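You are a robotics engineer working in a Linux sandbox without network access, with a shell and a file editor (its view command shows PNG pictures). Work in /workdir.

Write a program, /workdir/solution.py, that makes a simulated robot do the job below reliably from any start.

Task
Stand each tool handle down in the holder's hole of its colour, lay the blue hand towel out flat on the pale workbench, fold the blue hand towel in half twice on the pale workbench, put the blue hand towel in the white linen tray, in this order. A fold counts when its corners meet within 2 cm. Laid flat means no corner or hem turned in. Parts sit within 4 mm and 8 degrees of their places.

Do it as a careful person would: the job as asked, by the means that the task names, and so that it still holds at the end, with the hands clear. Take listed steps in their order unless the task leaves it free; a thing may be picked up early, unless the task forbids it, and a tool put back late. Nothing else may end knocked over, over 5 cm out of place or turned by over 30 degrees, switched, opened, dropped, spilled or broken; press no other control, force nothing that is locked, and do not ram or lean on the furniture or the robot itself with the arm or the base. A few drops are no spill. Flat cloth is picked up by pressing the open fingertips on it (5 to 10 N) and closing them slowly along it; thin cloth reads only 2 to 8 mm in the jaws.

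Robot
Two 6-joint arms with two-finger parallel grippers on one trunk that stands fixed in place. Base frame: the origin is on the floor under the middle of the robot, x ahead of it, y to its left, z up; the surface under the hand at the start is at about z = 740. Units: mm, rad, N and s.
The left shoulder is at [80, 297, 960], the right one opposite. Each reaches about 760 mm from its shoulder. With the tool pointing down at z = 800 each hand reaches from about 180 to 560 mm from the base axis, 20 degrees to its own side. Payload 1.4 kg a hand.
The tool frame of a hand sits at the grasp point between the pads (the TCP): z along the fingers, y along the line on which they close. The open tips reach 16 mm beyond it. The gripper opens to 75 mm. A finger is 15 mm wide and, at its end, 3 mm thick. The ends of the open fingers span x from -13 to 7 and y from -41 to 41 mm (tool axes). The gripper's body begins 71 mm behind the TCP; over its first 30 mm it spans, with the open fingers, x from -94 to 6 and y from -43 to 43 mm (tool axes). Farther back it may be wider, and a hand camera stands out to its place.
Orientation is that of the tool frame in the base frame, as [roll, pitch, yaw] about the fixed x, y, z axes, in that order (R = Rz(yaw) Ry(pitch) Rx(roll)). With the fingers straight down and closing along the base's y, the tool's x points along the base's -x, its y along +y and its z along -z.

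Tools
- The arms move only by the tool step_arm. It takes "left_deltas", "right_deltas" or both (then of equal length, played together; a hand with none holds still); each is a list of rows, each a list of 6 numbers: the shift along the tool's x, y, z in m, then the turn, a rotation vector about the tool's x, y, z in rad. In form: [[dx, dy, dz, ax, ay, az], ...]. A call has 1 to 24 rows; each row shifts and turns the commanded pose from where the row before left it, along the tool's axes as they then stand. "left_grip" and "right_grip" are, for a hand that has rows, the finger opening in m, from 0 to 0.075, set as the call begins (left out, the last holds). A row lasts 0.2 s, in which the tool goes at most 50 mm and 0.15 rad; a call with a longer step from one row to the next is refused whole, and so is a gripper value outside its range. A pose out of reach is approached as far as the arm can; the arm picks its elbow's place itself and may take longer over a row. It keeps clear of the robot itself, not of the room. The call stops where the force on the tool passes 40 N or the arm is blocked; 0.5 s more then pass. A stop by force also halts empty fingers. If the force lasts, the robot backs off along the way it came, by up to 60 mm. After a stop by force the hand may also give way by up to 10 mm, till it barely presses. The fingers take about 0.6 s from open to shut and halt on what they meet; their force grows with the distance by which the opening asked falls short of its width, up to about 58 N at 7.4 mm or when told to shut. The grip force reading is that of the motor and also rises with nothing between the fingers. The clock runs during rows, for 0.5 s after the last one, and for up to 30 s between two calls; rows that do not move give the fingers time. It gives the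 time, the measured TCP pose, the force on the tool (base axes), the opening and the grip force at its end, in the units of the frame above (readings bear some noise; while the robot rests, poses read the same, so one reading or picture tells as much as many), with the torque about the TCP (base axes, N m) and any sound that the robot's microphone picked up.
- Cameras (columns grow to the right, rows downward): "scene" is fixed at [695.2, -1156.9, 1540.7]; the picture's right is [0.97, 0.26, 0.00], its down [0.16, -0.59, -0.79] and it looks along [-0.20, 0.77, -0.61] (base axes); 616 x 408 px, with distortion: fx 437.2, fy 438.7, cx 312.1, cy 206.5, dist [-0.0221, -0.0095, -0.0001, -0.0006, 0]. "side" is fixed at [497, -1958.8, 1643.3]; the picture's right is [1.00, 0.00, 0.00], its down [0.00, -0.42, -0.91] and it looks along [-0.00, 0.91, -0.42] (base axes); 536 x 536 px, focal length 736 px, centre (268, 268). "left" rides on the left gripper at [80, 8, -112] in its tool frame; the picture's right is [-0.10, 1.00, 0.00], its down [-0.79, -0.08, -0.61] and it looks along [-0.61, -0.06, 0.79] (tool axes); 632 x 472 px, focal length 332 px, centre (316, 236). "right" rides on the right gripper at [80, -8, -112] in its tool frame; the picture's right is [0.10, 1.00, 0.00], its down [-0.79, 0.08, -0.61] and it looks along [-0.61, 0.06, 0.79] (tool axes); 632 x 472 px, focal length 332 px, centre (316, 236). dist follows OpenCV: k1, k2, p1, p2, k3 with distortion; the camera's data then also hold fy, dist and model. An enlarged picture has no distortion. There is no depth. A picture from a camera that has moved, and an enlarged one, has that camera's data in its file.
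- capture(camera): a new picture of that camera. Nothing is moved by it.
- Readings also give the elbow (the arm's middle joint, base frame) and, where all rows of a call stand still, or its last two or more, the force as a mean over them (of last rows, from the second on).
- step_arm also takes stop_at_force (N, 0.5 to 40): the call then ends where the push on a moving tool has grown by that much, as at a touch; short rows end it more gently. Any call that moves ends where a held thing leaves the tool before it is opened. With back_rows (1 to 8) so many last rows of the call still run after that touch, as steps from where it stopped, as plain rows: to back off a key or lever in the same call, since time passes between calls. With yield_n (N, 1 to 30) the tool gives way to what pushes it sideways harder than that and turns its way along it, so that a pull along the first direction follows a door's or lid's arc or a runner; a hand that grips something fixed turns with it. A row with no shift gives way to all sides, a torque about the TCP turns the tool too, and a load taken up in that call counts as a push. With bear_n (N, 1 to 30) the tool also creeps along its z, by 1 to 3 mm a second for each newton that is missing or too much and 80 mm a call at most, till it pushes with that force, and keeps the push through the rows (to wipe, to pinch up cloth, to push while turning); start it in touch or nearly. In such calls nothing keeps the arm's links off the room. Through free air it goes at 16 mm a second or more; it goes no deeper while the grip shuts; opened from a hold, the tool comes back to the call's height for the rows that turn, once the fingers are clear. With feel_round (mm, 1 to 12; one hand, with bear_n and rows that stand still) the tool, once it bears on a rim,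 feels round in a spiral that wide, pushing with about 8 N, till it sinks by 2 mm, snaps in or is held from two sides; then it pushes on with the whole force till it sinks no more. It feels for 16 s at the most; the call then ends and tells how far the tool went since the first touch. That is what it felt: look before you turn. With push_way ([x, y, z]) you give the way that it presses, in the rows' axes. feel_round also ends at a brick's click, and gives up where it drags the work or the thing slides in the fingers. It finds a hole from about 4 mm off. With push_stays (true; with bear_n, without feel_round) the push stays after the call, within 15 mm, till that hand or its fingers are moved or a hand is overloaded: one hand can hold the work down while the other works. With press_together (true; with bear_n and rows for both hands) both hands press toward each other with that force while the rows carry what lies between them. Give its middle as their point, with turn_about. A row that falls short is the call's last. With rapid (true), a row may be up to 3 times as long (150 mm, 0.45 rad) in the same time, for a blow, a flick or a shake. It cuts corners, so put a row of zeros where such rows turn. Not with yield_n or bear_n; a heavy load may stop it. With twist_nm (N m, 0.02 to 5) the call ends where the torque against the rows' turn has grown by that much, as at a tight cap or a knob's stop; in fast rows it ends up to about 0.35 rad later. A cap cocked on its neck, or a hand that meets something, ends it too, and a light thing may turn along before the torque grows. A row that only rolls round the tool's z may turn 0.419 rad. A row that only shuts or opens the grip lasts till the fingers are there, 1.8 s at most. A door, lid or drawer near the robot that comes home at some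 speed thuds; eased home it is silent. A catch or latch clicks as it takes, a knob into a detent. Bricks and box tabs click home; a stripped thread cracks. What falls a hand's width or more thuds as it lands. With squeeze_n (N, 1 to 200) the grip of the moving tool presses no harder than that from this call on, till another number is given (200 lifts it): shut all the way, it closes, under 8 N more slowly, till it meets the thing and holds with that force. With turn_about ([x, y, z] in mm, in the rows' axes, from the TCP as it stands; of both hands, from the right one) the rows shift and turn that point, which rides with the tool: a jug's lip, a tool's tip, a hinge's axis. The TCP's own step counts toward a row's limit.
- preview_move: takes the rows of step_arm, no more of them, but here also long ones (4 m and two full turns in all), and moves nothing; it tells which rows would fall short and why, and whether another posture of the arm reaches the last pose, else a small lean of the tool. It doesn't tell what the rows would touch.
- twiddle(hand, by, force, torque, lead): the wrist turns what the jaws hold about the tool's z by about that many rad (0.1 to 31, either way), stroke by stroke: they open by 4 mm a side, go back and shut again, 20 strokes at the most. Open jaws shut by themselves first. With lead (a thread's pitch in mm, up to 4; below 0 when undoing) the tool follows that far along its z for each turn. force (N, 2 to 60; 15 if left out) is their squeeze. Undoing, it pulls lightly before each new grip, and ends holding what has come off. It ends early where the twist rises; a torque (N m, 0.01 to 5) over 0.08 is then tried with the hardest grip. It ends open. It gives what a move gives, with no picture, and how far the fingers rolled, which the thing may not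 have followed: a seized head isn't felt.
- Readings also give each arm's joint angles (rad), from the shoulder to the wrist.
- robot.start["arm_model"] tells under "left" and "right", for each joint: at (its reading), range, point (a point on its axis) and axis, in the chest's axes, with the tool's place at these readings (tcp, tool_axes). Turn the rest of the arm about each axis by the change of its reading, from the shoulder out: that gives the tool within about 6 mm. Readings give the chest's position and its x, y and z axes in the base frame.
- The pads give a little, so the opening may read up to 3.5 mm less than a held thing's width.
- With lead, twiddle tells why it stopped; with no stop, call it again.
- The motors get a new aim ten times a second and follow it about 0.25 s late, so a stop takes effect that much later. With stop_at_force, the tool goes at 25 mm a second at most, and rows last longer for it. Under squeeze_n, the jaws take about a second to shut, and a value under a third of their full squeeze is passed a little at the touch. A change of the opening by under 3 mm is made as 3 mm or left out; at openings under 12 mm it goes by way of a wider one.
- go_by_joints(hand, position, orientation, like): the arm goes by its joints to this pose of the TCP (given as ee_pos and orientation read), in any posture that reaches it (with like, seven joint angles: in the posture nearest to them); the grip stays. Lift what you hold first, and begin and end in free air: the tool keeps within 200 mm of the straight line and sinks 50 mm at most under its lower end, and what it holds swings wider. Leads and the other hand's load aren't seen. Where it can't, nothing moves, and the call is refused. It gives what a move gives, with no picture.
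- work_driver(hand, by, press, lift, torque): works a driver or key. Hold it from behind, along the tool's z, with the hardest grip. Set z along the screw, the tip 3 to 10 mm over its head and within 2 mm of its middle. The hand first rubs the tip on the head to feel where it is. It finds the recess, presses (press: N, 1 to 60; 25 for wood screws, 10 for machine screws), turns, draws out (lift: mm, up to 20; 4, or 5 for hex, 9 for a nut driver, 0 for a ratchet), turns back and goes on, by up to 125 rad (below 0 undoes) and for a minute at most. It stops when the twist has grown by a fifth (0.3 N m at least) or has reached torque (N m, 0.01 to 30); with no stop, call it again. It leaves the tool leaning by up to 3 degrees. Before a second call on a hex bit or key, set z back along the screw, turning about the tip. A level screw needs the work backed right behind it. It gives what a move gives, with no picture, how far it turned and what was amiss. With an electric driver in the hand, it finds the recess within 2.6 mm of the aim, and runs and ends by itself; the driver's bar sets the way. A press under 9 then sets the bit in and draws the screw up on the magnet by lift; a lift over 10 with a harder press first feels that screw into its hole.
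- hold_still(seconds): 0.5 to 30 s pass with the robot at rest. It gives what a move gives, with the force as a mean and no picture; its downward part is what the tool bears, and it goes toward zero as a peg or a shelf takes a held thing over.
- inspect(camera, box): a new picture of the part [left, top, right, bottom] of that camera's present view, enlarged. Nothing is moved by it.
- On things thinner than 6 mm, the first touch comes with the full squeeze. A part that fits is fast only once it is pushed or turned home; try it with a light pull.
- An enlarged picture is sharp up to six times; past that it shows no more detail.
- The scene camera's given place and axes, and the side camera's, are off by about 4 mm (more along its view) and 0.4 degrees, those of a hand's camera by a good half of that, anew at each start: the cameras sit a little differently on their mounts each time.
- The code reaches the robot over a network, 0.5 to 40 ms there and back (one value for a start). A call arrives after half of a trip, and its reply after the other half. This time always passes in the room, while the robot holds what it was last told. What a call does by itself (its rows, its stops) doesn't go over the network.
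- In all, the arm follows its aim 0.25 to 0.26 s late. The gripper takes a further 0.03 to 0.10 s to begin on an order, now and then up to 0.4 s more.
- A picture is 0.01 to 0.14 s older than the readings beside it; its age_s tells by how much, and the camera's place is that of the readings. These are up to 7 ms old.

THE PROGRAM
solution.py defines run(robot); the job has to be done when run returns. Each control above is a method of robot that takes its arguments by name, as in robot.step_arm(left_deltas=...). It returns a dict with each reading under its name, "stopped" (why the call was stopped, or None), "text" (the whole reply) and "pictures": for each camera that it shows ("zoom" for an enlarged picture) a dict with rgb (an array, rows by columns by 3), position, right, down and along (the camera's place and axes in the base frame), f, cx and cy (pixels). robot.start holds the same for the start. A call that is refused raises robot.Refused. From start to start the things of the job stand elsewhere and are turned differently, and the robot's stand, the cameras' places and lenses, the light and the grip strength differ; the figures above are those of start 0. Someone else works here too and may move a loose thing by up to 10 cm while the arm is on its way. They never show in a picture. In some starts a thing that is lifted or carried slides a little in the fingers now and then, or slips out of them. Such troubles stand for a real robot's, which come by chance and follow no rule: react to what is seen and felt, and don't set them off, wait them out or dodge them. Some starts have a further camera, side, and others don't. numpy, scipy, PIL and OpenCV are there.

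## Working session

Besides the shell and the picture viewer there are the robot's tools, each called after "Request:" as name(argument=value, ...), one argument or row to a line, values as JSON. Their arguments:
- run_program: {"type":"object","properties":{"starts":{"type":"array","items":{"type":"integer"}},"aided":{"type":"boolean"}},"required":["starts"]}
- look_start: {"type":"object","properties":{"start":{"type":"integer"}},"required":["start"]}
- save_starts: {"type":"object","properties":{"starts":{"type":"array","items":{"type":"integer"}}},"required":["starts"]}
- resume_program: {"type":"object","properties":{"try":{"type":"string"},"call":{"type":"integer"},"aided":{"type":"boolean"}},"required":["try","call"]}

Start 0 reads:
clock: 0.0
left_ee_pos: [302.0, 254.1, 983.0]
left_orientation: [-3.13, 0.01, 3.14]
left_force: [0.4, 0.1, 0.3]
left_moment: [-0.01, 0.02, 0.03]
left_opening: 75.0
left_grip_force: 0.0
left_joint angles: [0.154, 0.054, 0.0, 1.756, 1.318, 1.56, 0.152]
left_elbow: [94.0, 295.1, 1224.1]
right_ee_pos: [269.4, -37.7, 1002.9]
right_orientation: [3.131, -0.002, -3.138]
right_force: [1.7, -0.8, -0.2]
right_moment: [0.03, 0.03, -0.03]
right_opening: 75.0
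right_grip_force: 0.1
right_joint angles: [0.799, 0.363, 0.0, 1.302, 1.47, 1.562, 0.794]
right_elbow: [139.0, -217.9, 1206.9]
chest position: [0.1, 0.0, 959.9]
chest axes: [[1.0, -0.0004, 0.0], [0.0004, 1.0, 0.0], [0.0, 0.0, 1.0]]
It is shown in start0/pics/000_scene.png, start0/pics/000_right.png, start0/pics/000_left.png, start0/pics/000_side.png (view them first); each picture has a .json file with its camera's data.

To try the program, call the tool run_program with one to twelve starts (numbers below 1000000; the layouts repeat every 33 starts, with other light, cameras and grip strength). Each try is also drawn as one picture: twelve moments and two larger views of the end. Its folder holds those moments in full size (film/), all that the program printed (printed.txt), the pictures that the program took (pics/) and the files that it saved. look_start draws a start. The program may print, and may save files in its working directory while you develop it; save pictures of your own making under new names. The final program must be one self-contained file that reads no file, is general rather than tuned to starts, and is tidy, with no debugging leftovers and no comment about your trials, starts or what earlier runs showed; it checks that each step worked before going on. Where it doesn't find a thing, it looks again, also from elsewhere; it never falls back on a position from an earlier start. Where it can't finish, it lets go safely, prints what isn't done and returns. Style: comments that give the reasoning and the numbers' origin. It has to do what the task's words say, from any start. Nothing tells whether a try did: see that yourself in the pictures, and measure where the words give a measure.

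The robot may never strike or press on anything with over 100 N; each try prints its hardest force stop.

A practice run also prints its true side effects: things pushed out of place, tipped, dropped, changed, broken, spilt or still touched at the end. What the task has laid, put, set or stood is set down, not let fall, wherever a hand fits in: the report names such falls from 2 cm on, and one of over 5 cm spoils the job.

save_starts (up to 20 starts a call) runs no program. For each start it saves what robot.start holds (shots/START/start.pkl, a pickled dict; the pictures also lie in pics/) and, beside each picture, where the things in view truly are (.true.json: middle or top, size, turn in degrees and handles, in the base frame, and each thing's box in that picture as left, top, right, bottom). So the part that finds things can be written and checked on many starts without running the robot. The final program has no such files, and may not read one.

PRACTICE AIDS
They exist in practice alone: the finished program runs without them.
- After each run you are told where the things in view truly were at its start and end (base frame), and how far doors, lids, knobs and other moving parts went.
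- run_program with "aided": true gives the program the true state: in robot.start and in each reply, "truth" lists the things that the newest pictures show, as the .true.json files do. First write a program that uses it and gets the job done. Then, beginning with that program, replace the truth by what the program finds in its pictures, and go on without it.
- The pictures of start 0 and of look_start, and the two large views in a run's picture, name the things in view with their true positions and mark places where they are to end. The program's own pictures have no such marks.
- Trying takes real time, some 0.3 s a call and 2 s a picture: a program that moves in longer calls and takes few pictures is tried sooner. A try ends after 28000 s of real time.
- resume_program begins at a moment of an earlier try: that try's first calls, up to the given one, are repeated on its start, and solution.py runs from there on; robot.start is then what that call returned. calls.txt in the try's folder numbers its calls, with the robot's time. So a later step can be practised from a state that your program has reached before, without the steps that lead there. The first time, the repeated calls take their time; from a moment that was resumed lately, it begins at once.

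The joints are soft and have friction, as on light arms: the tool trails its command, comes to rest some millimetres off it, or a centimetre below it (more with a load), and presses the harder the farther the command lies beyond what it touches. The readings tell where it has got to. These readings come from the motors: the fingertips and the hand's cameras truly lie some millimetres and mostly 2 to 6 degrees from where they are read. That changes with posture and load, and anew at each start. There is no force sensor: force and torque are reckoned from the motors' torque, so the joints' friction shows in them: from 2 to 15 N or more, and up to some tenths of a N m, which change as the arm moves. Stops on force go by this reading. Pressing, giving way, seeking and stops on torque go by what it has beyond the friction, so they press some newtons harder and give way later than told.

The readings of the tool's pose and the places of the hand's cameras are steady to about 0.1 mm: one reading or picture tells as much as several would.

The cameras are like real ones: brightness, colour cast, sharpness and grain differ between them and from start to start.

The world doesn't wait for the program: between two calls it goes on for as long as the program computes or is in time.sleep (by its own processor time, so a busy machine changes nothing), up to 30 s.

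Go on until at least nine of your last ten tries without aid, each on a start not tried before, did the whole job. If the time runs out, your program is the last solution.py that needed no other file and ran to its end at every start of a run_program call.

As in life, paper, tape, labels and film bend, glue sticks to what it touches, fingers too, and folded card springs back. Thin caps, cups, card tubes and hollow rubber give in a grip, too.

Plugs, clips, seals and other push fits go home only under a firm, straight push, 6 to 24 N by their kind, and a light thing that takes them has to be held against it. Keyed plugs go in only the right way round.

```bash
cd /workdir; ls -laR . | head -50; cat start0/pics/*.json; nproc; free -g; python3 -c "import cv2, numpy, scipy; print(cv2.__version__, numpy.__version__, scipy.__version__)"; python3 --version; pip list 2>/dev/null
```

```text
.:
total 16
drwxr-xr-x  4 agent agent 4096 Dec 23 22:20 .
drwxr-xr-x 22 root  root  4096 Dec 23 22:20 ..
drwxr-xr-x  2 agent agent 4096 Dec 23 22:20 pics
drwxr-xr-x  3 agent agent 4096 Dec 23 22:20 start0

./pics:
total 8
drwxr-xr-x 2 agent agent 4096 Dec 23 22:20 .
drwxr-xr-x 4 agent agent 4096 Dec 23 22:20 ..

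./start0:
total 12
drwxr-xr-x 3 agent agent 4096 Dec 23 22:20 .
drwxr-xr-x 4 agent agent 4096 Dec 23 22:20 ..
drwxr-xr-x 2 agent agent 4096 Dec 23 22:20 pics

./start0/pics:
total 1588
drwxr-xr-x 2 agent agent   4096 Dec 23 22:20 .
drwxr-xr-x 3 agent agent   4096 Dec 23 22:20 ..
-rw-r--r-- 1 agent agent    197 Jan  1  1970 000_left.json
-rw-r--r-- 1 agent agent 394459 Jan  1  1970 000_left.png
-rw-r--r-- 1 agent agent    194 Jan  1  1970 000_right.json
-rw-r--r-- 1 agent agent 374710 Jan  1  1970 000_right.png
-rw-r--r-- 1 agent agent    277 Jan  1  1970 000_scene.json
-rw-r--r-- 1 agent agent 378492 Jan  1  1970 000_scene.png
-rw-r--r-- 1 agent agent    191 Jan  1  1970 000_side.json
-rw-r--r-- 1 agent agent 444719 Jan  1  1970 000_side.png
{"position": [221.9, 263.1, 1093.7], "right": [0.0991, 0.995, -0.0114], "down": [0.7798, -0.0706, 0.6221], "along": [0.6182, -0.0706, -0.7829], "f": 332.1, "cx": 316.0, "cy": 236.0, "age_s": 0.042}{"position": [190.6, -47.7, 1115.4], "right": [-0.1015, 0.9948, 0.0101], "down": [0.7877, 0.0742, 0.6115], "along": [0.6076, 0.07, -0.7912], "f": 332.1, "cx": 316.0, "cy": 236.0, "age_s": 0.016}{"position": [695.2, -1156.9, 1540.7], "right": [0.9669, 0.2552, 0.0], "down": [0.1552, -0.588, -0.7939], "along": [-0.2026, 0.7676, -0.6081], "f": 437.2, "cx": 312.1, "cy": 206.5, "fy": 438.7, "dist": [-0.0221, -0.0095, -0.0001, -0.0006, 0], "model": "radial", "age_s": 0.104}{"position": [497.0, -1958.8, 1643.3], "right": [1.0, 0.0041, 0.0], "down": [0.0017, -0.425, -0.9052], "along": [-0.0037, 0.9052, -0.425], "f": 736.3, "cx": 268.0, "cy": 268.0, "age_s": 0.13}2
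               total        used        free      shared  buff/cache   available
Mem:               3           0           3           0           0           3
Swap:              0           0           0
4.12.0 2.3.5 1.16.1
Python 3.13.15
```

View /workdir/start0/pics/000_scene.png

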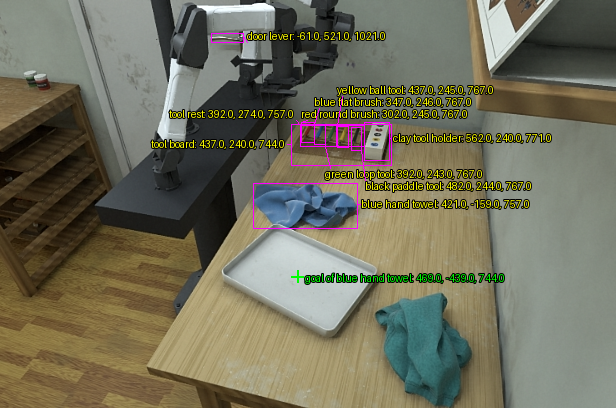

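View /workdir/start0/pics/000_right.png

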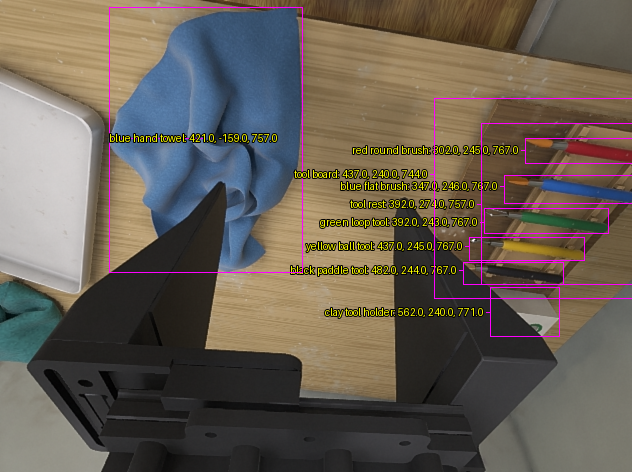

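View /workdir/start0/pics/000_left.png

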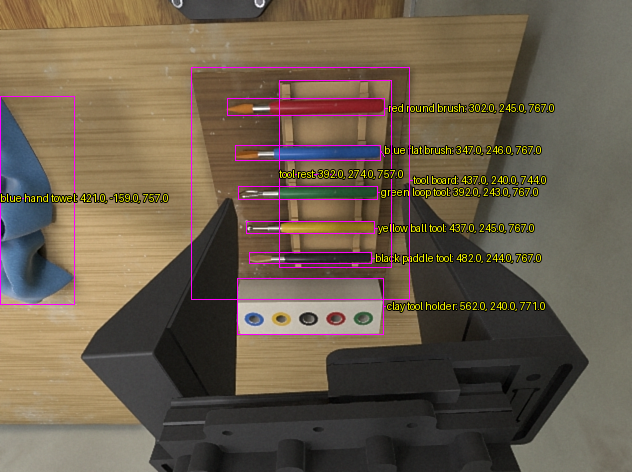

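View /workdir/start0/pics/000_side.png

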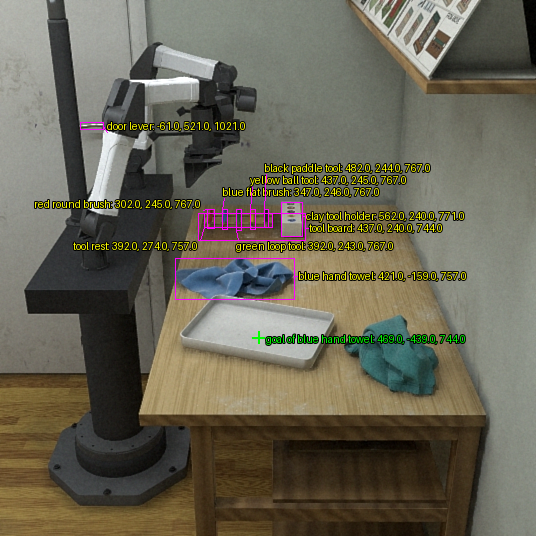

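Request:
save_starts(
  starts=[0,1,2,3,4,5,6,7,8,9,10,11,12,13,14,15,16,17,18,19],
)

```text
shots/0: start.pkl, pics/000_scene.true.json, pics/000_right.true.json, pics/000_left.true.json, pics/000_side.true.json
shots/1: start.pkl, pics/000_scene.true.json, pics/000_right.true.json, pics/000_left.true.json, pics/000_side.true.json
shots/2: start.pkl, pics/000_scene.true.json, pics/000_right.true.json, pics/000_left.true.json, pics/000_side.true.json
shots/3: start.pkl, pics/000_scene.true.json, pics/000_right.true.json, pics/000_left.true.json, pics/000_side.true.json
shots/4: start.pkl, pics/000_scene.true.json, pics/000_right.true.json, pics/000_left.true.json, pics/000_side.true.json
shots/5: start.pkl, pics/000_scene.true.json, pics/000_right.true.json, pics/000_left.true.json, pics/000_side.true.json
shots/6: start.pkl, pics/000_scene.true.json, pics/000_right.true.json, pics/000_left.true.json, pics/000_side.true.json
shots/7: start.pkl, pics/000_scene.true.json, pics/000_right.true.json, pics/000_left.true.json, pics/000_side.true.json
shots/8: start.pkl, pics/000_scene.true.json, pics/000_right.true.json, pics/000_left.true.json, pics/000_side.true.json
shots/9: start.pkl, pics/000_scene.true.json, pics/000_right.true.json, pics/000_left.true.json, pics/000_side.true.json
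shots/10: start.pkl, pics/000_scene.true.json, pics/000_right.true.json, pics/000_left.true.json, pics/000_side.true.json
shots/11: start.pkl, pics/000_scene.true.json, pics/000_right.true.json, pics/000_left.true.json, pics/000_side.true.json
shots/12: start.pkl, pics/000_scene.true.json, pics/000_right.true.json, pics/000_left.true.json, pics/000_side.true.json
shots/13: start.pkl, pics/000_scene.true.json, pics/000_right.true.json, pics/000_left.true.json, pics/000_side.true.json
shots/14: start.pkl, pics/000_scene.true.json, pics/000_right.true.json, pics/000_left.true.json, pics/000_side.true.json
shots/15: start.pkl, pics/000_scene.true.json, pics/000_right.true.json, pics/000_left.true.json, pics/000_side.true.json
shots/16: start.pkl, pics/000_scene.true.json, pics/000_right.true.json, pics/000_left.true.json, pics/000_side.true.json
shots/17: start.pkl, pics/000_scene.true.json, pics/000_right.true.json, pics/000_left.true.json, pics/000_side.true.json
shots/18: start.pkl, pics/000_scene.true.json, pics/000_right.true.json, pics/000_left.true.json, pics/000_side.true.json
shots/19: start.pkl, pics/000_scene.true.json, pics/000_right.true.json, pics/000_left.true.json, pics/000_side.true.json
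```

```bash
cd /workdir; ls -R shots | head -40
```

```text
shots:
0
1
10
11
12
13
14
15
16
17
18
19
2
3
4
5
6
7
8
9

shots/0:
pics
start.pkl

shots/0/pics:
000_left.json
000_left.png
000_left.true.json
000_right.json
000_right.png
000_right.true.json
000_scene.json
000_scene.png
000_scene.true.json
000_side.json
000_side.png
000_side.true.json
```

Request:
save_starts(
  starts=[20,21,22,23,24,25,26,27,28,29,30,31,32],
)

```text
shots/20: start.pkl, pics/000_scene.true.json, pics/000_right.true.json, pics/000_left.true.json, pics/000_side.true.json
shots/21: start.pkl, pics/000_scene.true.json, pics/000_right.true.json, pics/000_left.true.json, pics/000_side.true.json
shots/22: start.pkl, pics/000_scene.true.json, pics/000_right.true.json, pics/000_left.true.json, pics/000_side.true.json
shots/23: start.pkl, pics/000_scene.true.json, pics/000_right.true.json, pics/000_left.true.json, pics/000_side.true.json
shots/24: start.pkl, pics/000_scene.true.json, pics/000_right.true.json, pics/000_left.true.json, pics/000_side.true.json
shots/25: start.pkl, pics/000_scene.true.json, pics/000_right.true.json, pics/000_left.true.json, pics/000_side.true.json
shots/26: start.pkl, pics/000_scene.true.json, pics/000_right.true.json, pics/000_left.true.json, pics/000_side.true.json
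shots/27: start.pkl, pics/000_scene.true.json, pics/000_right.true.json, pics/000_left.true.json, pics/000_side.true.json
shots/28: start.pkl, pics/000_scene.true.json, pics/000_right.true.json, pics/000_left.true.json, pics/000_side.true.json
shots/29: start.pkl, pics/000_scene.true.json, pics/000_right.true.json, pics/000_left.true.json, pics/000_side.true.json
shots/30: start.pkl, pics/000_scene.true.json, pics/000_right.true.json, pics/000_left.true.json, pics/000_side.true.json
shots/31: start.pkl, pics/000_scene.true.json, pics/000_right.true.json, pics/000_left.true.json, pics/000_side.true.json
shots/32: start.pkl, pics/000_scene.true.json, pics/000_right.true.json, pics/000_left.true.json, pics/000_side.true.json
```

```bash
cd /workdir; cat shots/0/pics/000_scene.true.json; echo; cat shots/0/pics/000_left.true.json; echo; python3 -c "
import pickle
d=pickle.load(open('shots/0/start.pkl','rb'))
for k,v in d.items():
    if k=='pictures':
        for c,p in v.items(): print(c,{a:(b if a!='rgb' else b.shape) for a,b in p.items()})
    else: print(k,':',v)
"
```

```text
{"time_s": 0.0, "things": [{"name": "clay tool holder", "centre": [562.0, 240.0, 771.0], "size": [190.0, 60.0, 45.0], "yaw": -90.0, "tilt": 0, "foot_top_z": [749.0, 794.0], "box": [364, 122, 389, 160]}, {"name": "red round brush", "centre": [302.0, 245.0, 767.0], "size": [13.0, 13.0, 150.0], "yaw": 135.0, "tilt": 90, "foot_top_z": [761.0, 774.0], "box": [301, 122, 314, 142]}, {"name": "blue flat brush", "centre": [347.0, 246.0, 767.0], "size": [14.0, 13.0, 148.0], "yaw": 135.0, "tilt": 90, "foot_top_z": [760.0, 774.0], "box": [314, 124, 325, 144]}, {"name": "green loop tool", "centre": [392.0, 243.0, 767.0], "size": [19.0, 13.0, 154.0], "yaw": 134.0, "tilt": 90, "foot_top_z": [758.0, 776.0], "box":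 [325, 124, 336, 146]}, {"name": "yellow ball tool", "centre": [437.0, 245.0, 767.0], "size": [13.0, 13.0, 150.0], "yaw": 139.0, "tilt": 90, "foot_top_z": [761.0, 774.0], "box": [337, 126, 348, 147]}, {"name": "black paddle tool", "centre": [482.0, 244.0, 767.0], "size": [13.0, 13.0, 152.0], "yaw": 137.0, "tilt": 90, "foot_top_z": [761.0, 774.0], "box": [351, 127, 361, 150]}, {"name": "blue hand towel", "centre": [421.0, -159.0, 757.0], "corners": [[350.0, -270.0, 742.0], [522.0, -215.0, 777.0], [531.0, -95.0, 742.0], [226.0, -81.0, 734.0]], "top_z": 802.0, "own_corners": [[488.0, -135.0, 741.0], [516.0, -221.0, 789.0], [389.0, -273.0, 741.0], [226.0, -81.0, 734.0]], "lies_open": 0.35, "box": [253, 183, 357, 228]}, {"name": "pale workbench", "top": [582.0, -150.0, 740.0], "size": [1190.0, 690.0], "yaw": -90.0}, {"name": "kit tray", "top": [469.0, -439.0, 744.0], "size": [219.0, 314.0], "yaw": -109.0}, {"name": "tool rest", "centre": [392.0, 274.0, 757.0], "size": [108.0, 220.0, 17.0], "yaw": -90.0, "tilt": 0, "foot_top_z": [749.0, 766.0], "box": [300, 125, 364, 146]}, {"name": "tool board", "centre": [437.0, 240.0, 744.0], "size": [210.0, 330.0, 9.0], "yaw": -90.0, "tilt": 0, "foot_top_z": [740.0, 749.0], "box": [291, 124, 391, 165]}, {"name": "door lever", "centre": [-61.0, 521.0, 1021.0], "handles": [[-92.0, 443.0, 1022.0]], "moves": "turns", "axis": [0.0, -1.0, 0.0], "pivot": [-22.0, 501.0, 1020.0], "now": -0.0, "shut_open": [0.0, 40.0], "box": [211, 33, 243, 42]}]}
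{"time_s": 0.0, "things": [{"name": "clay tool holder", "centre": [562.0, 240.0, 771.0], "size": [190.0, 60.0, 45.0], "yaw": -90.0, "tilt": 0, "foot_top_z": [749.0, 794.0], "box": [237, 278, 383, 334]}, {"name": "red round brush", "centre": [302.0, 245.0, 767.0], "size": [13.0, 13.0, 150.0], "yaw": 135.0, "tilt": 90, "foot_top_z": [761.0, 774.0], "box": [227, 98, 384, 115]}, {"name": "blue flat brush", "centre": [347.0, 246.0, 767.0], "size": [14.0, 13.0, 148.0], "yaw": 135.0, "tilt": 90, "foot_top_z": [760.0, 774.0], "box": [235, 145, 380, 160]}, {"name": "green loop tool", "centre": [392.0, 243.0, 767.0], "size": [19.0, 13.0, 154.0], "yaw": 134.0, "tilt": 90, "foot_top_z": [758.0, 776.0], "box": [238, 186, 377, 199]}, {"name": "yellow ball tool", "centre": [437.0, 245.0, 767.0], "size": [13.0, 13.0, 150.0], "yaw": 139.0, "tilt": 90, "foot_top_z": [761.0, 774.0], "box": [246, 221, 374, 233]}, {"name": "black paddle tool", "centre": [482.0, 244.0, 767.0], "size": [13.0, 13.0, 152.0], "yaw": 137.0, "tilt": 90, "foot_top_z": [761.0, 774.0], "box": [249, 252, 371, 263]}, {"name": "blue hand towel", "centre": [421.0, -159.0, 757.0], "corners": [[350.0, -270.0, 742.0], [522.0, -215.0, 777.0], [531.0, -95.0, 742.0], [226.0, -81.0, 734.0]], "top_z": 802.0, "own_corners": [[488.0, -135.0, 741.0], [516.0, -221.0, 789.0], [389.0, -273.0, 741.0], [226.0, -81.0, 734.0]], "lies_open": 0.35, "box": [0, 96, 74, 304]}, {"name": "pale workbench", "top": [582.0, -150.0, 740.0], "size": [1190.0, 690.0], "yaw": -90.0}, {"name": "kit tray", "top": [469.0, -439.0, 744.0], "size": [219.0, 314.0], "yaw": -109.0}, {"name": "tool rest", "centre": [392.0, 274.0, 757.0], "size": [108.0, 220.0, 17.0], "yaw": -90.0, "tilt": 0, "foot_top_z": [749.0, 766.0], "box": [279, 80, 391, 267]}, {"name": "tool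 board", "centre": [437.0, 240.0, 744.0], "size": [210.0, 330.0, 9.0], "yaw": -90.0, "tilt": 0, "foot_top_z": [740.0, 749.0], "box": [191, 67, 409, 299]}, {"name": "door lever", "centre": [-61.0, 521.0, 1021.0], "handles": [[-92.0, 443.0, 1022.0]], "moves": "turns", "axis": [0.0, -1.0, 0.0], "pivot": [-22.0, 501.0, 1020.0], "now": -0.0, "shut_open": [0.0, 40.0]}]}
stopped : None
text : clock: 0.0
left_ee_pos: [302.0, 254.1, 983.0]
left_orientation: [-3.13, 0.01, 3.14]
left_force: [0.4, 0.1, 0.3]
left_moment: [-0.01, 0.02, 0.03]
left_opening: 75.0
left_grip_force: 0.0
left_joint angles: [0.154, 0.054, 0.0, 1.756, 1.318, 1.56, 0.152]
left_elbow: [94.0, 295.1, 1224.1]
right_ee_pos: [269.4, -37.7, 1002.9]
right_orientation: [3.131, -0.002, -3.138]
right_force: [1.7, -0.8, -0.2]
right_moment: [0.03, 0.03, -0.03]
right_opening: 75.0
right_grip_force: 0.1
right_joint angles: [0.799, 0.363, 0.0, 1.302, 1.47, 1.562, 0.794]
right_elbow: [139.0, -217.9, 1206.9]
chest position: [0.1, 0.0, 959.9]
chest axes: [[1.0, -0.0004, 0.0], [0.0004, 1.0, 0.0], [0.0, 0.0, 1.0]]
clock : 0.0
left_ee_pos : [302.0, 254.1, 983.0]
left_orientation : [-3.13, 0.01, 3.14]
left_force : [0.4, 0.1, 0.3]
left_moment : [-0.01, 0.02, 0.03]
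left_opening : 75.0
left_grip_force : 0.0
left_joint angles : [0.154, 0.054, 0.0, 1.756, 1.318, 1.56, 0.152]
left_elbow : [94.0, 295.1, 1224.1]
right_ee_pos : [269.4, -37.7, 1002.9]
right_orientation : [3.131, -0.002, -3.138]
right_force : [1.7, -0.8, -0.2]
right_moment : [0.03, 0.03, -0.03]
right_opening : 75.0
right_grip_force : 0.1
right_joint angles : [0.799, 0.363, 0.0, 1.302, 1.47, 1.562, 0.794]
right_elbow : [139.0, -217.9, 1206.9]
chest position : [0.1, 0.0, 959.9]
chest axes : [[1.0, -0.0004, 0.0], [0.0004, 1.0, 0.0], [0.0, 0.0, 1.0]]
scene {'position': array([  695.2, -1156.9,  1540.7]), 'right': array([0.9669, 0.2552, 0.    ]), 'down': array([ 0.1552, -0.588 , -0.7939]), 'along': array([-0.2026,  0.7676, -0.6081]), 'f': 437.2, 'cx': 312.1, 'cy': 206.5, 'fy': 438.7, 'dist': array([-0.0221, -0.0095, -0.0001, -0.0006,  0.    ]), 'model': 'radial', 'age_s': 0.104, 'rgb': (408, 616, 3)}
right {'position': array([ 190.6,  -47.7, 1115.4]), 'right': array([-0.1015,  0.9948,  0.0101]), 'down': array([0.7877, 0.0742, 0.6115]), 'along': array([ 0.6076,  0.07  , -0.7912]), 'f': 332.1, 'cx': 316.0, 'cy': 236.0, 'age_s': 0.016, 'rgb': (472, 632, 3)}
left {'position': array([ 221.9,  263.1, 1093.7]), 'right': array([ 0.0991,  0.995 , -0.0114]), 'down': array([ 0.7798, -0.0706,  0.6221]), 'along': array([ 0.6182, -0.0706, -0.7829]), 'f': 332.1, 'cx': 316.0, 'cy': 236.0, 'age_s': 0.042, 'rgb': (472, 632, 3)}
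side {'position': array([  497. , -1958.8,  1643.3]), 'right': array([1.    , 0.0041, 0.    ]), 'down': array([ 0.0017, -0.425 , -0.9052]), 'along': array([-0.0037,  0.9052, -0.425 ]), 'f': 736.3, 'cx': 268.0, 'cy': 268.0, 'age_s': 0.13, 'rgb': (536, 536, 3)}
arm_model : {'left': {'at': [0.15272, 0.05393, 0.0, 1.75615, 1.3186, 1.5605, 0.15149], 'range': [[-2.58309, 3.01942], [-1.53589, 2.05949], [0.0, 0.0], [0.03491, 3.05433], [-1.53589, 1.53589], [0.03491, 3.10669], [-2.05949, 2.05949]], 'point': [[60.0, 300.0, -40.9], [79.8, 296.9, 0.0], [79.8, 296.9, 0.0], [93.8, 294.8, 263.6], [343.1, 256.4, 263.8], [383.1, 250.3, 190.3], [344.5, 255.8, 154.5]], 'axis': [[0.0, 0.0, -1.0], [0.1521, 0.9884, 0.0], [0.0, 0.0, 0.0], [0.1521, 0.9884, 0.0], [0.1521, 0.9884, 0.0], [0.9883, -0.1521, 0.0129], [-0.0112, 0.0121, 0.9999]], 'slides': [False, False, False, False, False, False, False], 'tcp': [301.9, 254.3, 23.1], 'tool_axes': [[-0.9999, 0.0013, -0.0112], [0.0014, 0.9999, -0.0121], [0.0112, -0.0121, -0.9999]]}, 'right': {'at': [0.79936, 0.36338, 0.0, 1.30254, 1.46922, 1.56207, 0.79482], 'range': [[-2.58309, 3.01942], [-1.53589, 2.05949], [0.0, 0.0], [0.03491, 3.05433], [-1.53589, 1.53589], [0.03491, 3.10669], [-2.05949, 2.05949]], 'point': [[60.0, -300.0, -40.9], [73.9, -285.6, 0.0], [73.9, -285.6, 0.0], [139.4, -218.4, 246.8], [313.4, -39.4, 283.2], [341.3, -10.8, 209.5], [313.7, -38.7, 173.9]], 'axis': [[0.0, 0.0, 1.0], [-0.7169, 0.6972, 0.0], [0.0, 0.0, 0.0], [-0.7169, 0.6972, 0.0], [-0.7169, 0.6972, 0.0], [-0.6972, -0.7169, -0.0065], [-0.0017, 0.0107, -0.9999]], 'slides': [False, False, False, False, False, False, False], 'tcp': [269.4, -37.5, 43.0], 'tool_axes': [[-1.0, -0.0045, 0.0016], [-0.0045, 0.9999, 0.0107], [-0.0017, 0.0107, -0.9999]]}}
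```

```bash
cd /workdir; python3 -c "
import pickle, json, numpy as np
from PIL import Image
for s in range(33):
    d=pickle.load(open(f'shots/{s}/start.pkl','rb'))
    T={}
    for c in d['pictures']:
        for t in json.load(open(f'shots/{s}/pics/000_{c}.true.json'))['things']: T[t['name']]=t
    print(s, list(d['pictures']), 'L',d['left_ee_pos'],'R',d['right_ee_pos'], 'chest', d['chest position'], d['pictures']['scene']['position'])
    for n,t in T.items():
        if n in('door lever',): continue
        print('    ',n, t.get('centre',t.get('top')), t.get('size',''), t.get('yaw',''), t.get('lies_open',''), t.get('own_corners',''))
" > /tmp/all.txt; head -150 /tmp/all.txt; python3 -c "
from PIL import Image
import numpy as np
for k,rng in enumerate([range(0,12),range(12,24),range(24,33)]):
    im=Image.new('RGB',(616*3,408*4))
    for i,s in enumerate(rng):
        im.paste(Image.open(f'/workdir/shots/{s}/pics/000_scene.png'),(616*(i%3),408*(i//3)))
    im.save(f'/tmp/scenes{k}.png')
"
```

```text
0 ['scene', 'right', 'left', 'side'] L [302.0, 254.1, 983.0] R [269.4, -37.7, 1002.9] chest [0.1, 0.0, 959.9] [  695.2 -1156.9  1540.7]
     clay tool holder [562.0, 240.0, 771.0] [190.0, 60.0, 45.0] -90.0  
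     red round brush [302.0, 245.0, 767.0] [13.0, 13.0, 150.0] 135.0  
     blue flat brush [347.0, 246.0, 767.0] [14.0, 13.0, 148.0] 135.0  
     green loop tool [392.0, 243.0, 767.0] [19.0, 13.0, 154.0] 134.0  
     yellow ball tool [437.0, 245.0, 767.0] [13.0, 13.0, 150.0] 139.0  
     black paddle tool [482.0, 244.0, 767.0] [13.0, 13.0, 152.0] 137.0  
     blue hand towel [421.0, -159.0, 757.0]   0.35 [[488.0, -135.0, 741.0], [516.0, -221.0, 789.0], [389.0, -273.0, 741.0], [226.0, -81.0, 734.0]]
     pale workbench [582.0, -150.0, 740.0] [1190.0, 690.0] -90.0  
     kit tray [469.0, -439.0, 744.0] [219.0, 314.0] -109.0  
     tool rest [392.0, 274.0, 757.0] [108.0, 220.0, 17.0] -90.0  
     tool board [437.0, 240.0, 744.0] [210.0, 330.0, 9.0] -90.0  
1 ['scene', 'right', 'left', 'side'] L [317.8, 236.1, 1003.3] R [271.3, -18.5, 983.1] chest [0.1, 0.0, 960.0] [  552.7 -1074.1  1607.6]
     clay tool holder [512.0, 290.0, 771.0] [190.0, 60.0, 45.0] -90.0  
     red round brush [252.0, 295.0, 767.0] [13.0, 13.0, 150.0] 135.0  
     blue flat brush [297.0, 296.0, 767.0] [14.0, 13.0, 148.0] 135.0  
     green loop tool [342.0, 293.0, 767.0] [19.0, 13.0, 154.0] 134.0  
     yellow ball tool [387.0, 295.0, 767.0] [13.0, 13.0, 150.0] 139.0  
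     black paddle tool [432.0, 294.0, 767.0] [13.0, 13.0, 152.0] 137.0  
     blue hand towel [371.0, -108.0, 757.0]   0.35 [[438.0, -85.0, 741.0], [466.0, -171.0, 789.0], [339.0, -223.0, 741.0], [176.0, -31.0, 734.0]]
     pale workbench [532.0, -100.0, 740.0] [1190.0, 690.0] -90.0  
     kit tray [396.0, -505.0, 744.0] [219.0, 314.0] -87.0  
     tool rest [342.0, 324.0, 757.0] [108.0, 220.0, 17.0] -90.0  
     tool board [387.0, 290.0, 744.0] [210.0, 330.0, 9.0] -90.0  
2 ['scene', 'right', 'left', 'side'] L [329.4, 216.4, 981.9] R [270.0, -33.4, 983.4] chest [-0.2, 0.2, 960.0] [  594.1 -1015.2  1736. ]
     clay tool holder [512.0, 240.0, 771.0] [190.0, 60.0, 45.0] -90.0  
     red round brush [252.0, 245.0, 767.0] [13.0, 13.0, 150.0] 135.0  
     blue flat brush [297.0, 246.0, 767.0] [14.0, 13.0, 148.0] 135.0  
     green loop tool [342.0, 243.0, 767.0] [19.0, 13.0, 154.0] 134.0  
     yellow ball tool [387.0, 245.0, 767.0] [13.0, 13.0, 150.0] 139.0  
     black paddle tool [432.0, 244.0, 767.0] [13.0, 13.0, 152.0] 137.0  
     blue hand towel [371.0, -159.0, 757.0]   0.35 [[438.0, -135.0, 741.0], [466.0, -221.0, 789.0], [339.0, -273.0, 741.0], [176.0, -81.0, 734.0]]
     pale workbench [532.0, -150.0, 740.0] [1190.0, 690.0] -90.0  
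     kit tray [424.0, -437.0, 744.0] [219.0, 314.0] -96.0  
     tool rest [342.0, 274.0, 757.0] [108.0, 220.0, 17.0] -90.0  
     tool board [387.0, 240.0, 744.0] [210.0, 330.0, 9.0] -90.0  
3 ['scene', 'right', 'left', 'side'] L [310.1, 245.4, 1026.7] R [271.8, -12.5, 983.2] chest [0.0, -0.0, 960.0] [  488.8 -1079.3  1607.7]
     clay tool holder [512.0, 290.0, 771.0] [190.0, 60.0, 45.0] -90.0  
     red round brush [252.0, 295.0, 767.0] [13.0, 13.0, 150.0] 135.0  
     blue flat brush [297.0, 296.0, 767.0] [14.0, 13.0, 148.0] 135.0  
     green loop tool [342.0, 293.0, 767.0] [19.0, 13.0, 154.0] 134.0  
     yellow ball tool [387.0, 295.0, 767.0] [13.0, 13.0, 150.0] 139.0  
     black paddle tool [432.0, 294.0, 767.0] [13.0, 13.0, 152.0] 137.0  
     blue hand towel [371.0, -109.0, 757.0]   0.35 [[438.0, -85.0, 741.0], [466.0, -171.0, 789.0], [339.0, -223.0, 741.0], [176.0, -31.0, 734.0]]
     pale workbench [532.0, -100.0, 740.0] [1190.0, 690.0] -90.0  
     kit tray [418.0, -390.0, 744.0] [219.0, 314.0] -84.0  
     tool rest [342.0, 324.0, 757.0] [108.0, 220.0, 17.0] -90.0  
     tool board [387.0, 290.0, 744.0] [210.0, 330.0, 9.0] -90.0  
4 ['scene', 'right', 'left', 'side'] L [296.5, 262.1, 1016.4] R [272.7, -6.3, 983.5] chest [0.0, -0.1, 959.9] [  632.  -1106.6  1542.5]
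     clay tool holder [512.0, 290.0, 771.0] [190.0, 60.0, 45.0] -90.0  
     red round brush [252.0, 295.0, 767.0] [13.0, 13.0, 150.0] 135.0  
     blue flat brush [297.0, 296.0, 767.0] [14.0, 13.0, 148.0] 135.0  
     green loop tool [342.0, 293.0, 767.0] [19.0, 13.0, 154.0] 134.0  
     yellow ball tool [387.0, 295.0, 767.0] [13.0, 13.0, 150.0] 139.0  
     black paddle tool [432.0, 294.0, 767.0] [13.0, 13.0, 152.0] 137.0  
     blue hand towel [371.0, -108.0, 757.0]   0.35 [[438.0, -85.0, 741.0], [466.0, -171.0, 789.0], [339.0, -223.0, 741.0], [176.0, -31.0, 734.0]]
     pale workbench [532.0, -100.0, 740.0] [1190.0, 690.0] -90.0  
     kit tray [397.0, -487.0, 744.0] [219.0, 314.0] -81.0  
     tool rest [342.0, 324.0, 757.0] [108.0, 220.0, 17.0] -90.0  
     tool board [387.0, 290.0, 744.0] [210.0, 330.0, 9.0] -90.0  
5 ['scene', 'right', 'left', 'side'] L [269.7, 286.6, 981.3] R [270.4, -43.3, 982.7] chest [-0.1, 0.0, 960.1] [ 732.7 -790.8 1857.5]
     clay tool holder [512.0, 290.0, 771.0] [190.0, 60.0, 45.0] -90.0  
     red round brush [252.0, 295.0, 767.0] [13.0, 13.0, 150.0] 135.0  
     blue flat brush [297.0, 296.0, 767.0] [14.0, 13.0, 148.0] 135.0  
     green loop tool [342.0, 293.0, 767.0] [19.0, 13.0, 154.0] 134.0  
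     yellow ball tool [387.0, 295.0, 767.0] [13.0, 13.0, 150.0] 139.0  
     black paddle tool [432.0, 294.0, 767.0] [13.0, 13.0, 152.0] 137.0  
     blue hand towel [371.0, -108.0, 757.0]   0.35 [[438.0, -85.0, 741.0], [466.0, -171.0, 789.0], [339.0, -223.0, 741.0], [176.0, -31.0, 734.0]]
     pale workbench [532.0, -100.0, 740.0] [1190.0, 690.0] -90.0  
     kit tray [422.0, -388.0, 744.0] [219.0, 314.0] -82.0  
     tool rest [342.0, 324.0, 757.0] [108.0, 220.0, 17.0] -90.0  
     tool board [387.0, 290.0, 744.0] [210.0, 330.0, 9.0] -90.0  
     white linen tray [422.0, -388.0, 755.0] [225.0, 320.0, 30.0] -82.0  
6 ['scene', 'right', 'left', 'side'] L [314.9, 236.4, 1005.6] R [268.8, -41.2, 983.2] chest [-0.1, -0.3, 959.9] [ 496.9 -834.1 1862.9]
     clay tool holder [512.0, 290.0, 771.0] [190.0, 60.0, 45.0] -90.0  
     red round brush [252.0, 295.0, 767.0] [13.0, 13.0, 150.0] 135.0  
     blue flat brush [297.0, 296.0, 767.0] [14.0, 13.0, 148.0] 135.0  
     green loop tool [342.0, 293.0, 767.0] [19.0, 13.0, 154.0] 134.0  
     yellow ball tool [387.0, 295.0, 767.0] [13.0, 13.0, 150.0] 139.0  
     black paddle tool [432.0, 294.0, 767.0] [13.0, 13.0, 152.0] 137.0  
     blue hand towel [371.0, -108.0, 757.0]   0.35 [[438.0, -85.0, 741.0], [466.0, -171.0, 789.0], [339.0, -223.0, 741.0], [176.0, -31.0, 734.0]]
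     pale workbench [532.0, -100.0, 740.0] [1190.0, 690.0] -90.0  
     kit tray [437.0, -537.0, 744.0] [219.0, 314.0] -97.0  
     tool rest [342.0, 324.0, 757.0] [108.0, 220.0, 17.0] -90.0  
     tool board [387.0, 290.0, 744.0] [210.0, 330.0, 9.0] -90.0  
7 ['scene', 'right', 'left', 'side'] L [264.6, 294.0, 1010.0] R [270.9, 25.2, 983.5] chest [0.1, 0.1, 960.0] [  380.  -1393.6  1695.8]
     clay tool holder [512.0, 340.0, 771.0] [190.0, 60.0, 45.0] -90.0  
     red round brush [252.0, 345.0, 767.0] [13.0, 13.0, 150.0] 135.0  
     blue flat brush [297.0, 346.0, 767.0] [14.0, 13.0, 148.0] 135.0  
     green loop tool [342.0, 343.0, 767.0] [19.0, 13.0, 154.0] 134.0  
     yellow ball tool [387.0, 345.0, 767.0] [13.0, 13.0, 150.0] 139.0  
     black paddle tool [432.0, 344.0, 767.0] [13.0, 13.0, 152.0] 137.0  
     blue hand towel [371.0, -58.0, 757.0]   0.35 [[438.0, -35.0, 741.0], [466.0, -121.0, 789.0], [339.0, -173.0, 741.0], [176.0, 19.0, 734.0]]
     pale workbench [532.0, -50.0, 740.0] [1190.0, 690.0] -90.0  
     kit tray [376.0, -347.0, 744.0] [219.0, 314.0] -90.0  
     tool rest [342.0, 374.0, 757.0] [108.0, 220.0, 17.0] -90.0  
     tool board [387.0, 340.0, 744.0] [210.0, 330.0, 9.0] -90.0  
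8 ['scene', 'right', 'left', 'side'] L [316.2, 237.0, 982.0] R [268.7, -40.9, 983.2] chest [-0.1, -0.0, 960.1] [  718.7 -1469.1  1686.4]
     clay tool holder [512.0, 240.0, 771.0] [190.0, 60.0, 45.0] -90.0  
     red round brush [252.0, 245.0, 767.0] [13.0, 13.0, 150.0] 135.0  
     blue flat brush [297.0, 246.0, 767.0] [14.0, 13.0, 148.0] 135.0  
     green loop tool [342.0, 243.0, 767.0] [19.0, 13.0, 154.0] 134.0  
     yellow ball tool [387.0, 245.0, 767.0] [13.0, 13.0, 150.0] 139.0  
     black paddle tool [432.0, 244.0, 767.0] [13.0, 13.0, 152.0] 137.0  
     blue hand towel [371.0, -158.0, 757.0]   0.35 [[438.0, -135.0, 741.0], [466.0, -221.0, 789.0], [339.0, -273.0, 741.0], [176.0, -81.0, 734.0]]
     pale workbench [532.0, -150.0, 740.0] [1190.0, 690.0] -90.0  
     kit tray [407.0, -575.0, 744.0] [219.0, 314.0] -104.0  
     tool rest [342.0, 274.0, 757.0] [108.0, 220.0, 17.0] -90.0  
     tool board [387.0, 240.0, 744.0] [210.0, 330.0, 9.0] -90.0  
9 ['scene', 'right', 'left', 'side'] L [301.7, 254.6, 1021.0] R [267.4, -50.4, 982.9] chest [0.1, 0.0, 959.9] [  569.4 -1187.5  2066.2]
     clay tool holder [562.0, 240.0, 771.0] [190.0, 60.0, 45.0] -90.0  
     red round brush [302.0, 245.0, 767.0] [13.0, 13.0, 150.0] 135.0  
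     blue flat brush [347.0, 246.0, 767.0] [14.0, 13.0, 148.0] 135.0  
     green loop tool [392.0, 243.0, 767.0] [19.0, 13.0, 154.0] 134.0  
     yellow ball tool [437.0, 245.0, 767.0] [13.0, 13.0, 150.0] 139.0  
     black paddle tool [482.0, 244.0, 767.0] [13.0, 13.0, 152.0] 137.0  
     blue hand towel [421.0, -159.0, 757.0]   0.35 [[488.0, -135.0, 741.0], [516.0, -221.0, 789.0], [389.0, -273.0, 741.0], [226.0, -81.0, 734.0]]
     pale workbench [582.0, -150.0, 740.0] [1190.0, 690.0] -90.0  
     kit tray [426.0, -484.0, 744.0] [219.0, 314.0] -83.0  
     tool rest [392.0, 274.0, 757.0] [108.0, 220.0, 17.0] -90.0  
     tool board [437.0, 240.0, 744.0] [210.0, 330.0, 9.0] -90.0  
10 ['scene', 'right', 'left', 'side'] L [281.6, 273.2, 981.1] R [269.2, -40.7, 983.5] chest [0.0, -0.0, 959.8] [  620.  -1019.7  1667.4]
     clay tool holder [512.0, 290.0, 771.0] [190.0, 60.0, 45.0] -90.0  
     red round brush [252.0, 295.0, 767.0] [13.0, 13.0, 150.0] 135.0  
     blue flat brush [297.0, 296.0, 767.0] [14.0, 13.0, 148.0] 135.0  
     green loop tool [342.0, 293.0, 767.0] [19.0, 13.0, 154.0] 134.0  
     yellow ball tool [387.0, 295.0, 767.0] [13.0, 13.0, 150.0] 139.0  
     black paddle tool [432.0, 294.0, 767.0] [13.0, 13.0, 152.0] 137.0  
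     blue hand towel [371.0, -108.0, 757.0]   0.35 [[438.0, -85.0, 741.0], [466.0, -171.0, 789.0], [339.0, -223.0, 741.0], [176.0, -31.0, 734.0]]
     pale workbench [532.0, -100.0, 740.0] [1190.0, 690.0] -90.0  
     kit tray [428.0, -524.0, 744.0] [219.0, 314.0] -82.0  
     tool rest [342.0, 324.0, 757.0] [108.0, 220.0, 17.0] -90.0  
     tool board [387.0, 290.0, 744.0] [210.0, 330.0, 9.0] -90.0  
11 ['scene', 'right', 'left', 'side'] L [337.4, 327.5, 981.8] R [273.8, -1.1, 983.1] chest [-0.1, 0.1, 960.0] [  330.7 -1362.2  1739.4]
     clay tool holder [512.0, 340.0, 771.0] [190.0, 60.0, 45.0] -90.0  
     red round brush [252.0, 345.0, 767.0] [13.0, 13.0, 150.0] 135.0  
     blue flat brush [297.0, 346.0, 767.0] [14.0, 13.0, 148.0] 135.0  
     green loop tool [342.0, 343.0, 767.0] [19.0, 13.0, 154.0] 134.0  
     yellow ball tool [387.0, 345.0, 767.0] [13.0, 13.0, 150.0] 139.0  
     black paddle tool [432.0, 344.0, 767.0] [13.0, 13.0, 152.0] 137.0  
     blue hand towel [371.0, -58.0, 757.0]   0.35 [[438.0, -35.0, 741.0], [466.0, -121.0, 789.0], [339.0, -173.0, 741.0], [176.0, 19.0, 734.0]]
     pale workbench [532.0, -50.0, 740.0] [1190.0, 690.0] -90.0  
     kit tray [385.0, -486.0, 744.0] [219.0, 314.0] -96.0  
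     tool rest [342.0, 374.0, 757.0] [108.0, 220.0, 17.0] -90.0  
     tool board [387.0, 340.0, 744.0] [210.0, 330.0, 9.0] -90.0  
12 ['scene', 'right', 'left', 'side'] L [297.6, 259.5, 981.4] R [271.4, -35.8, 982.7] chest [-0.2, -0.1, 959.8] [ 648.8 -764.  1896.6]
     clay tool holder [512.0, 290.0, 771.0] [190.0, 60.0, 45.0] -90.0  
     red round brush [252.0, 295.0, 767.0] [13.0, 13.0, 150.0] 135.0  
     blue flat brush [297.0, 296.0, 767.0] [14.0, 13.0, 148.0] 135.0  
     green loop tool [342.0, 293.0, 767.0] [19.0, 13.0, 154.0] 134.0  
```

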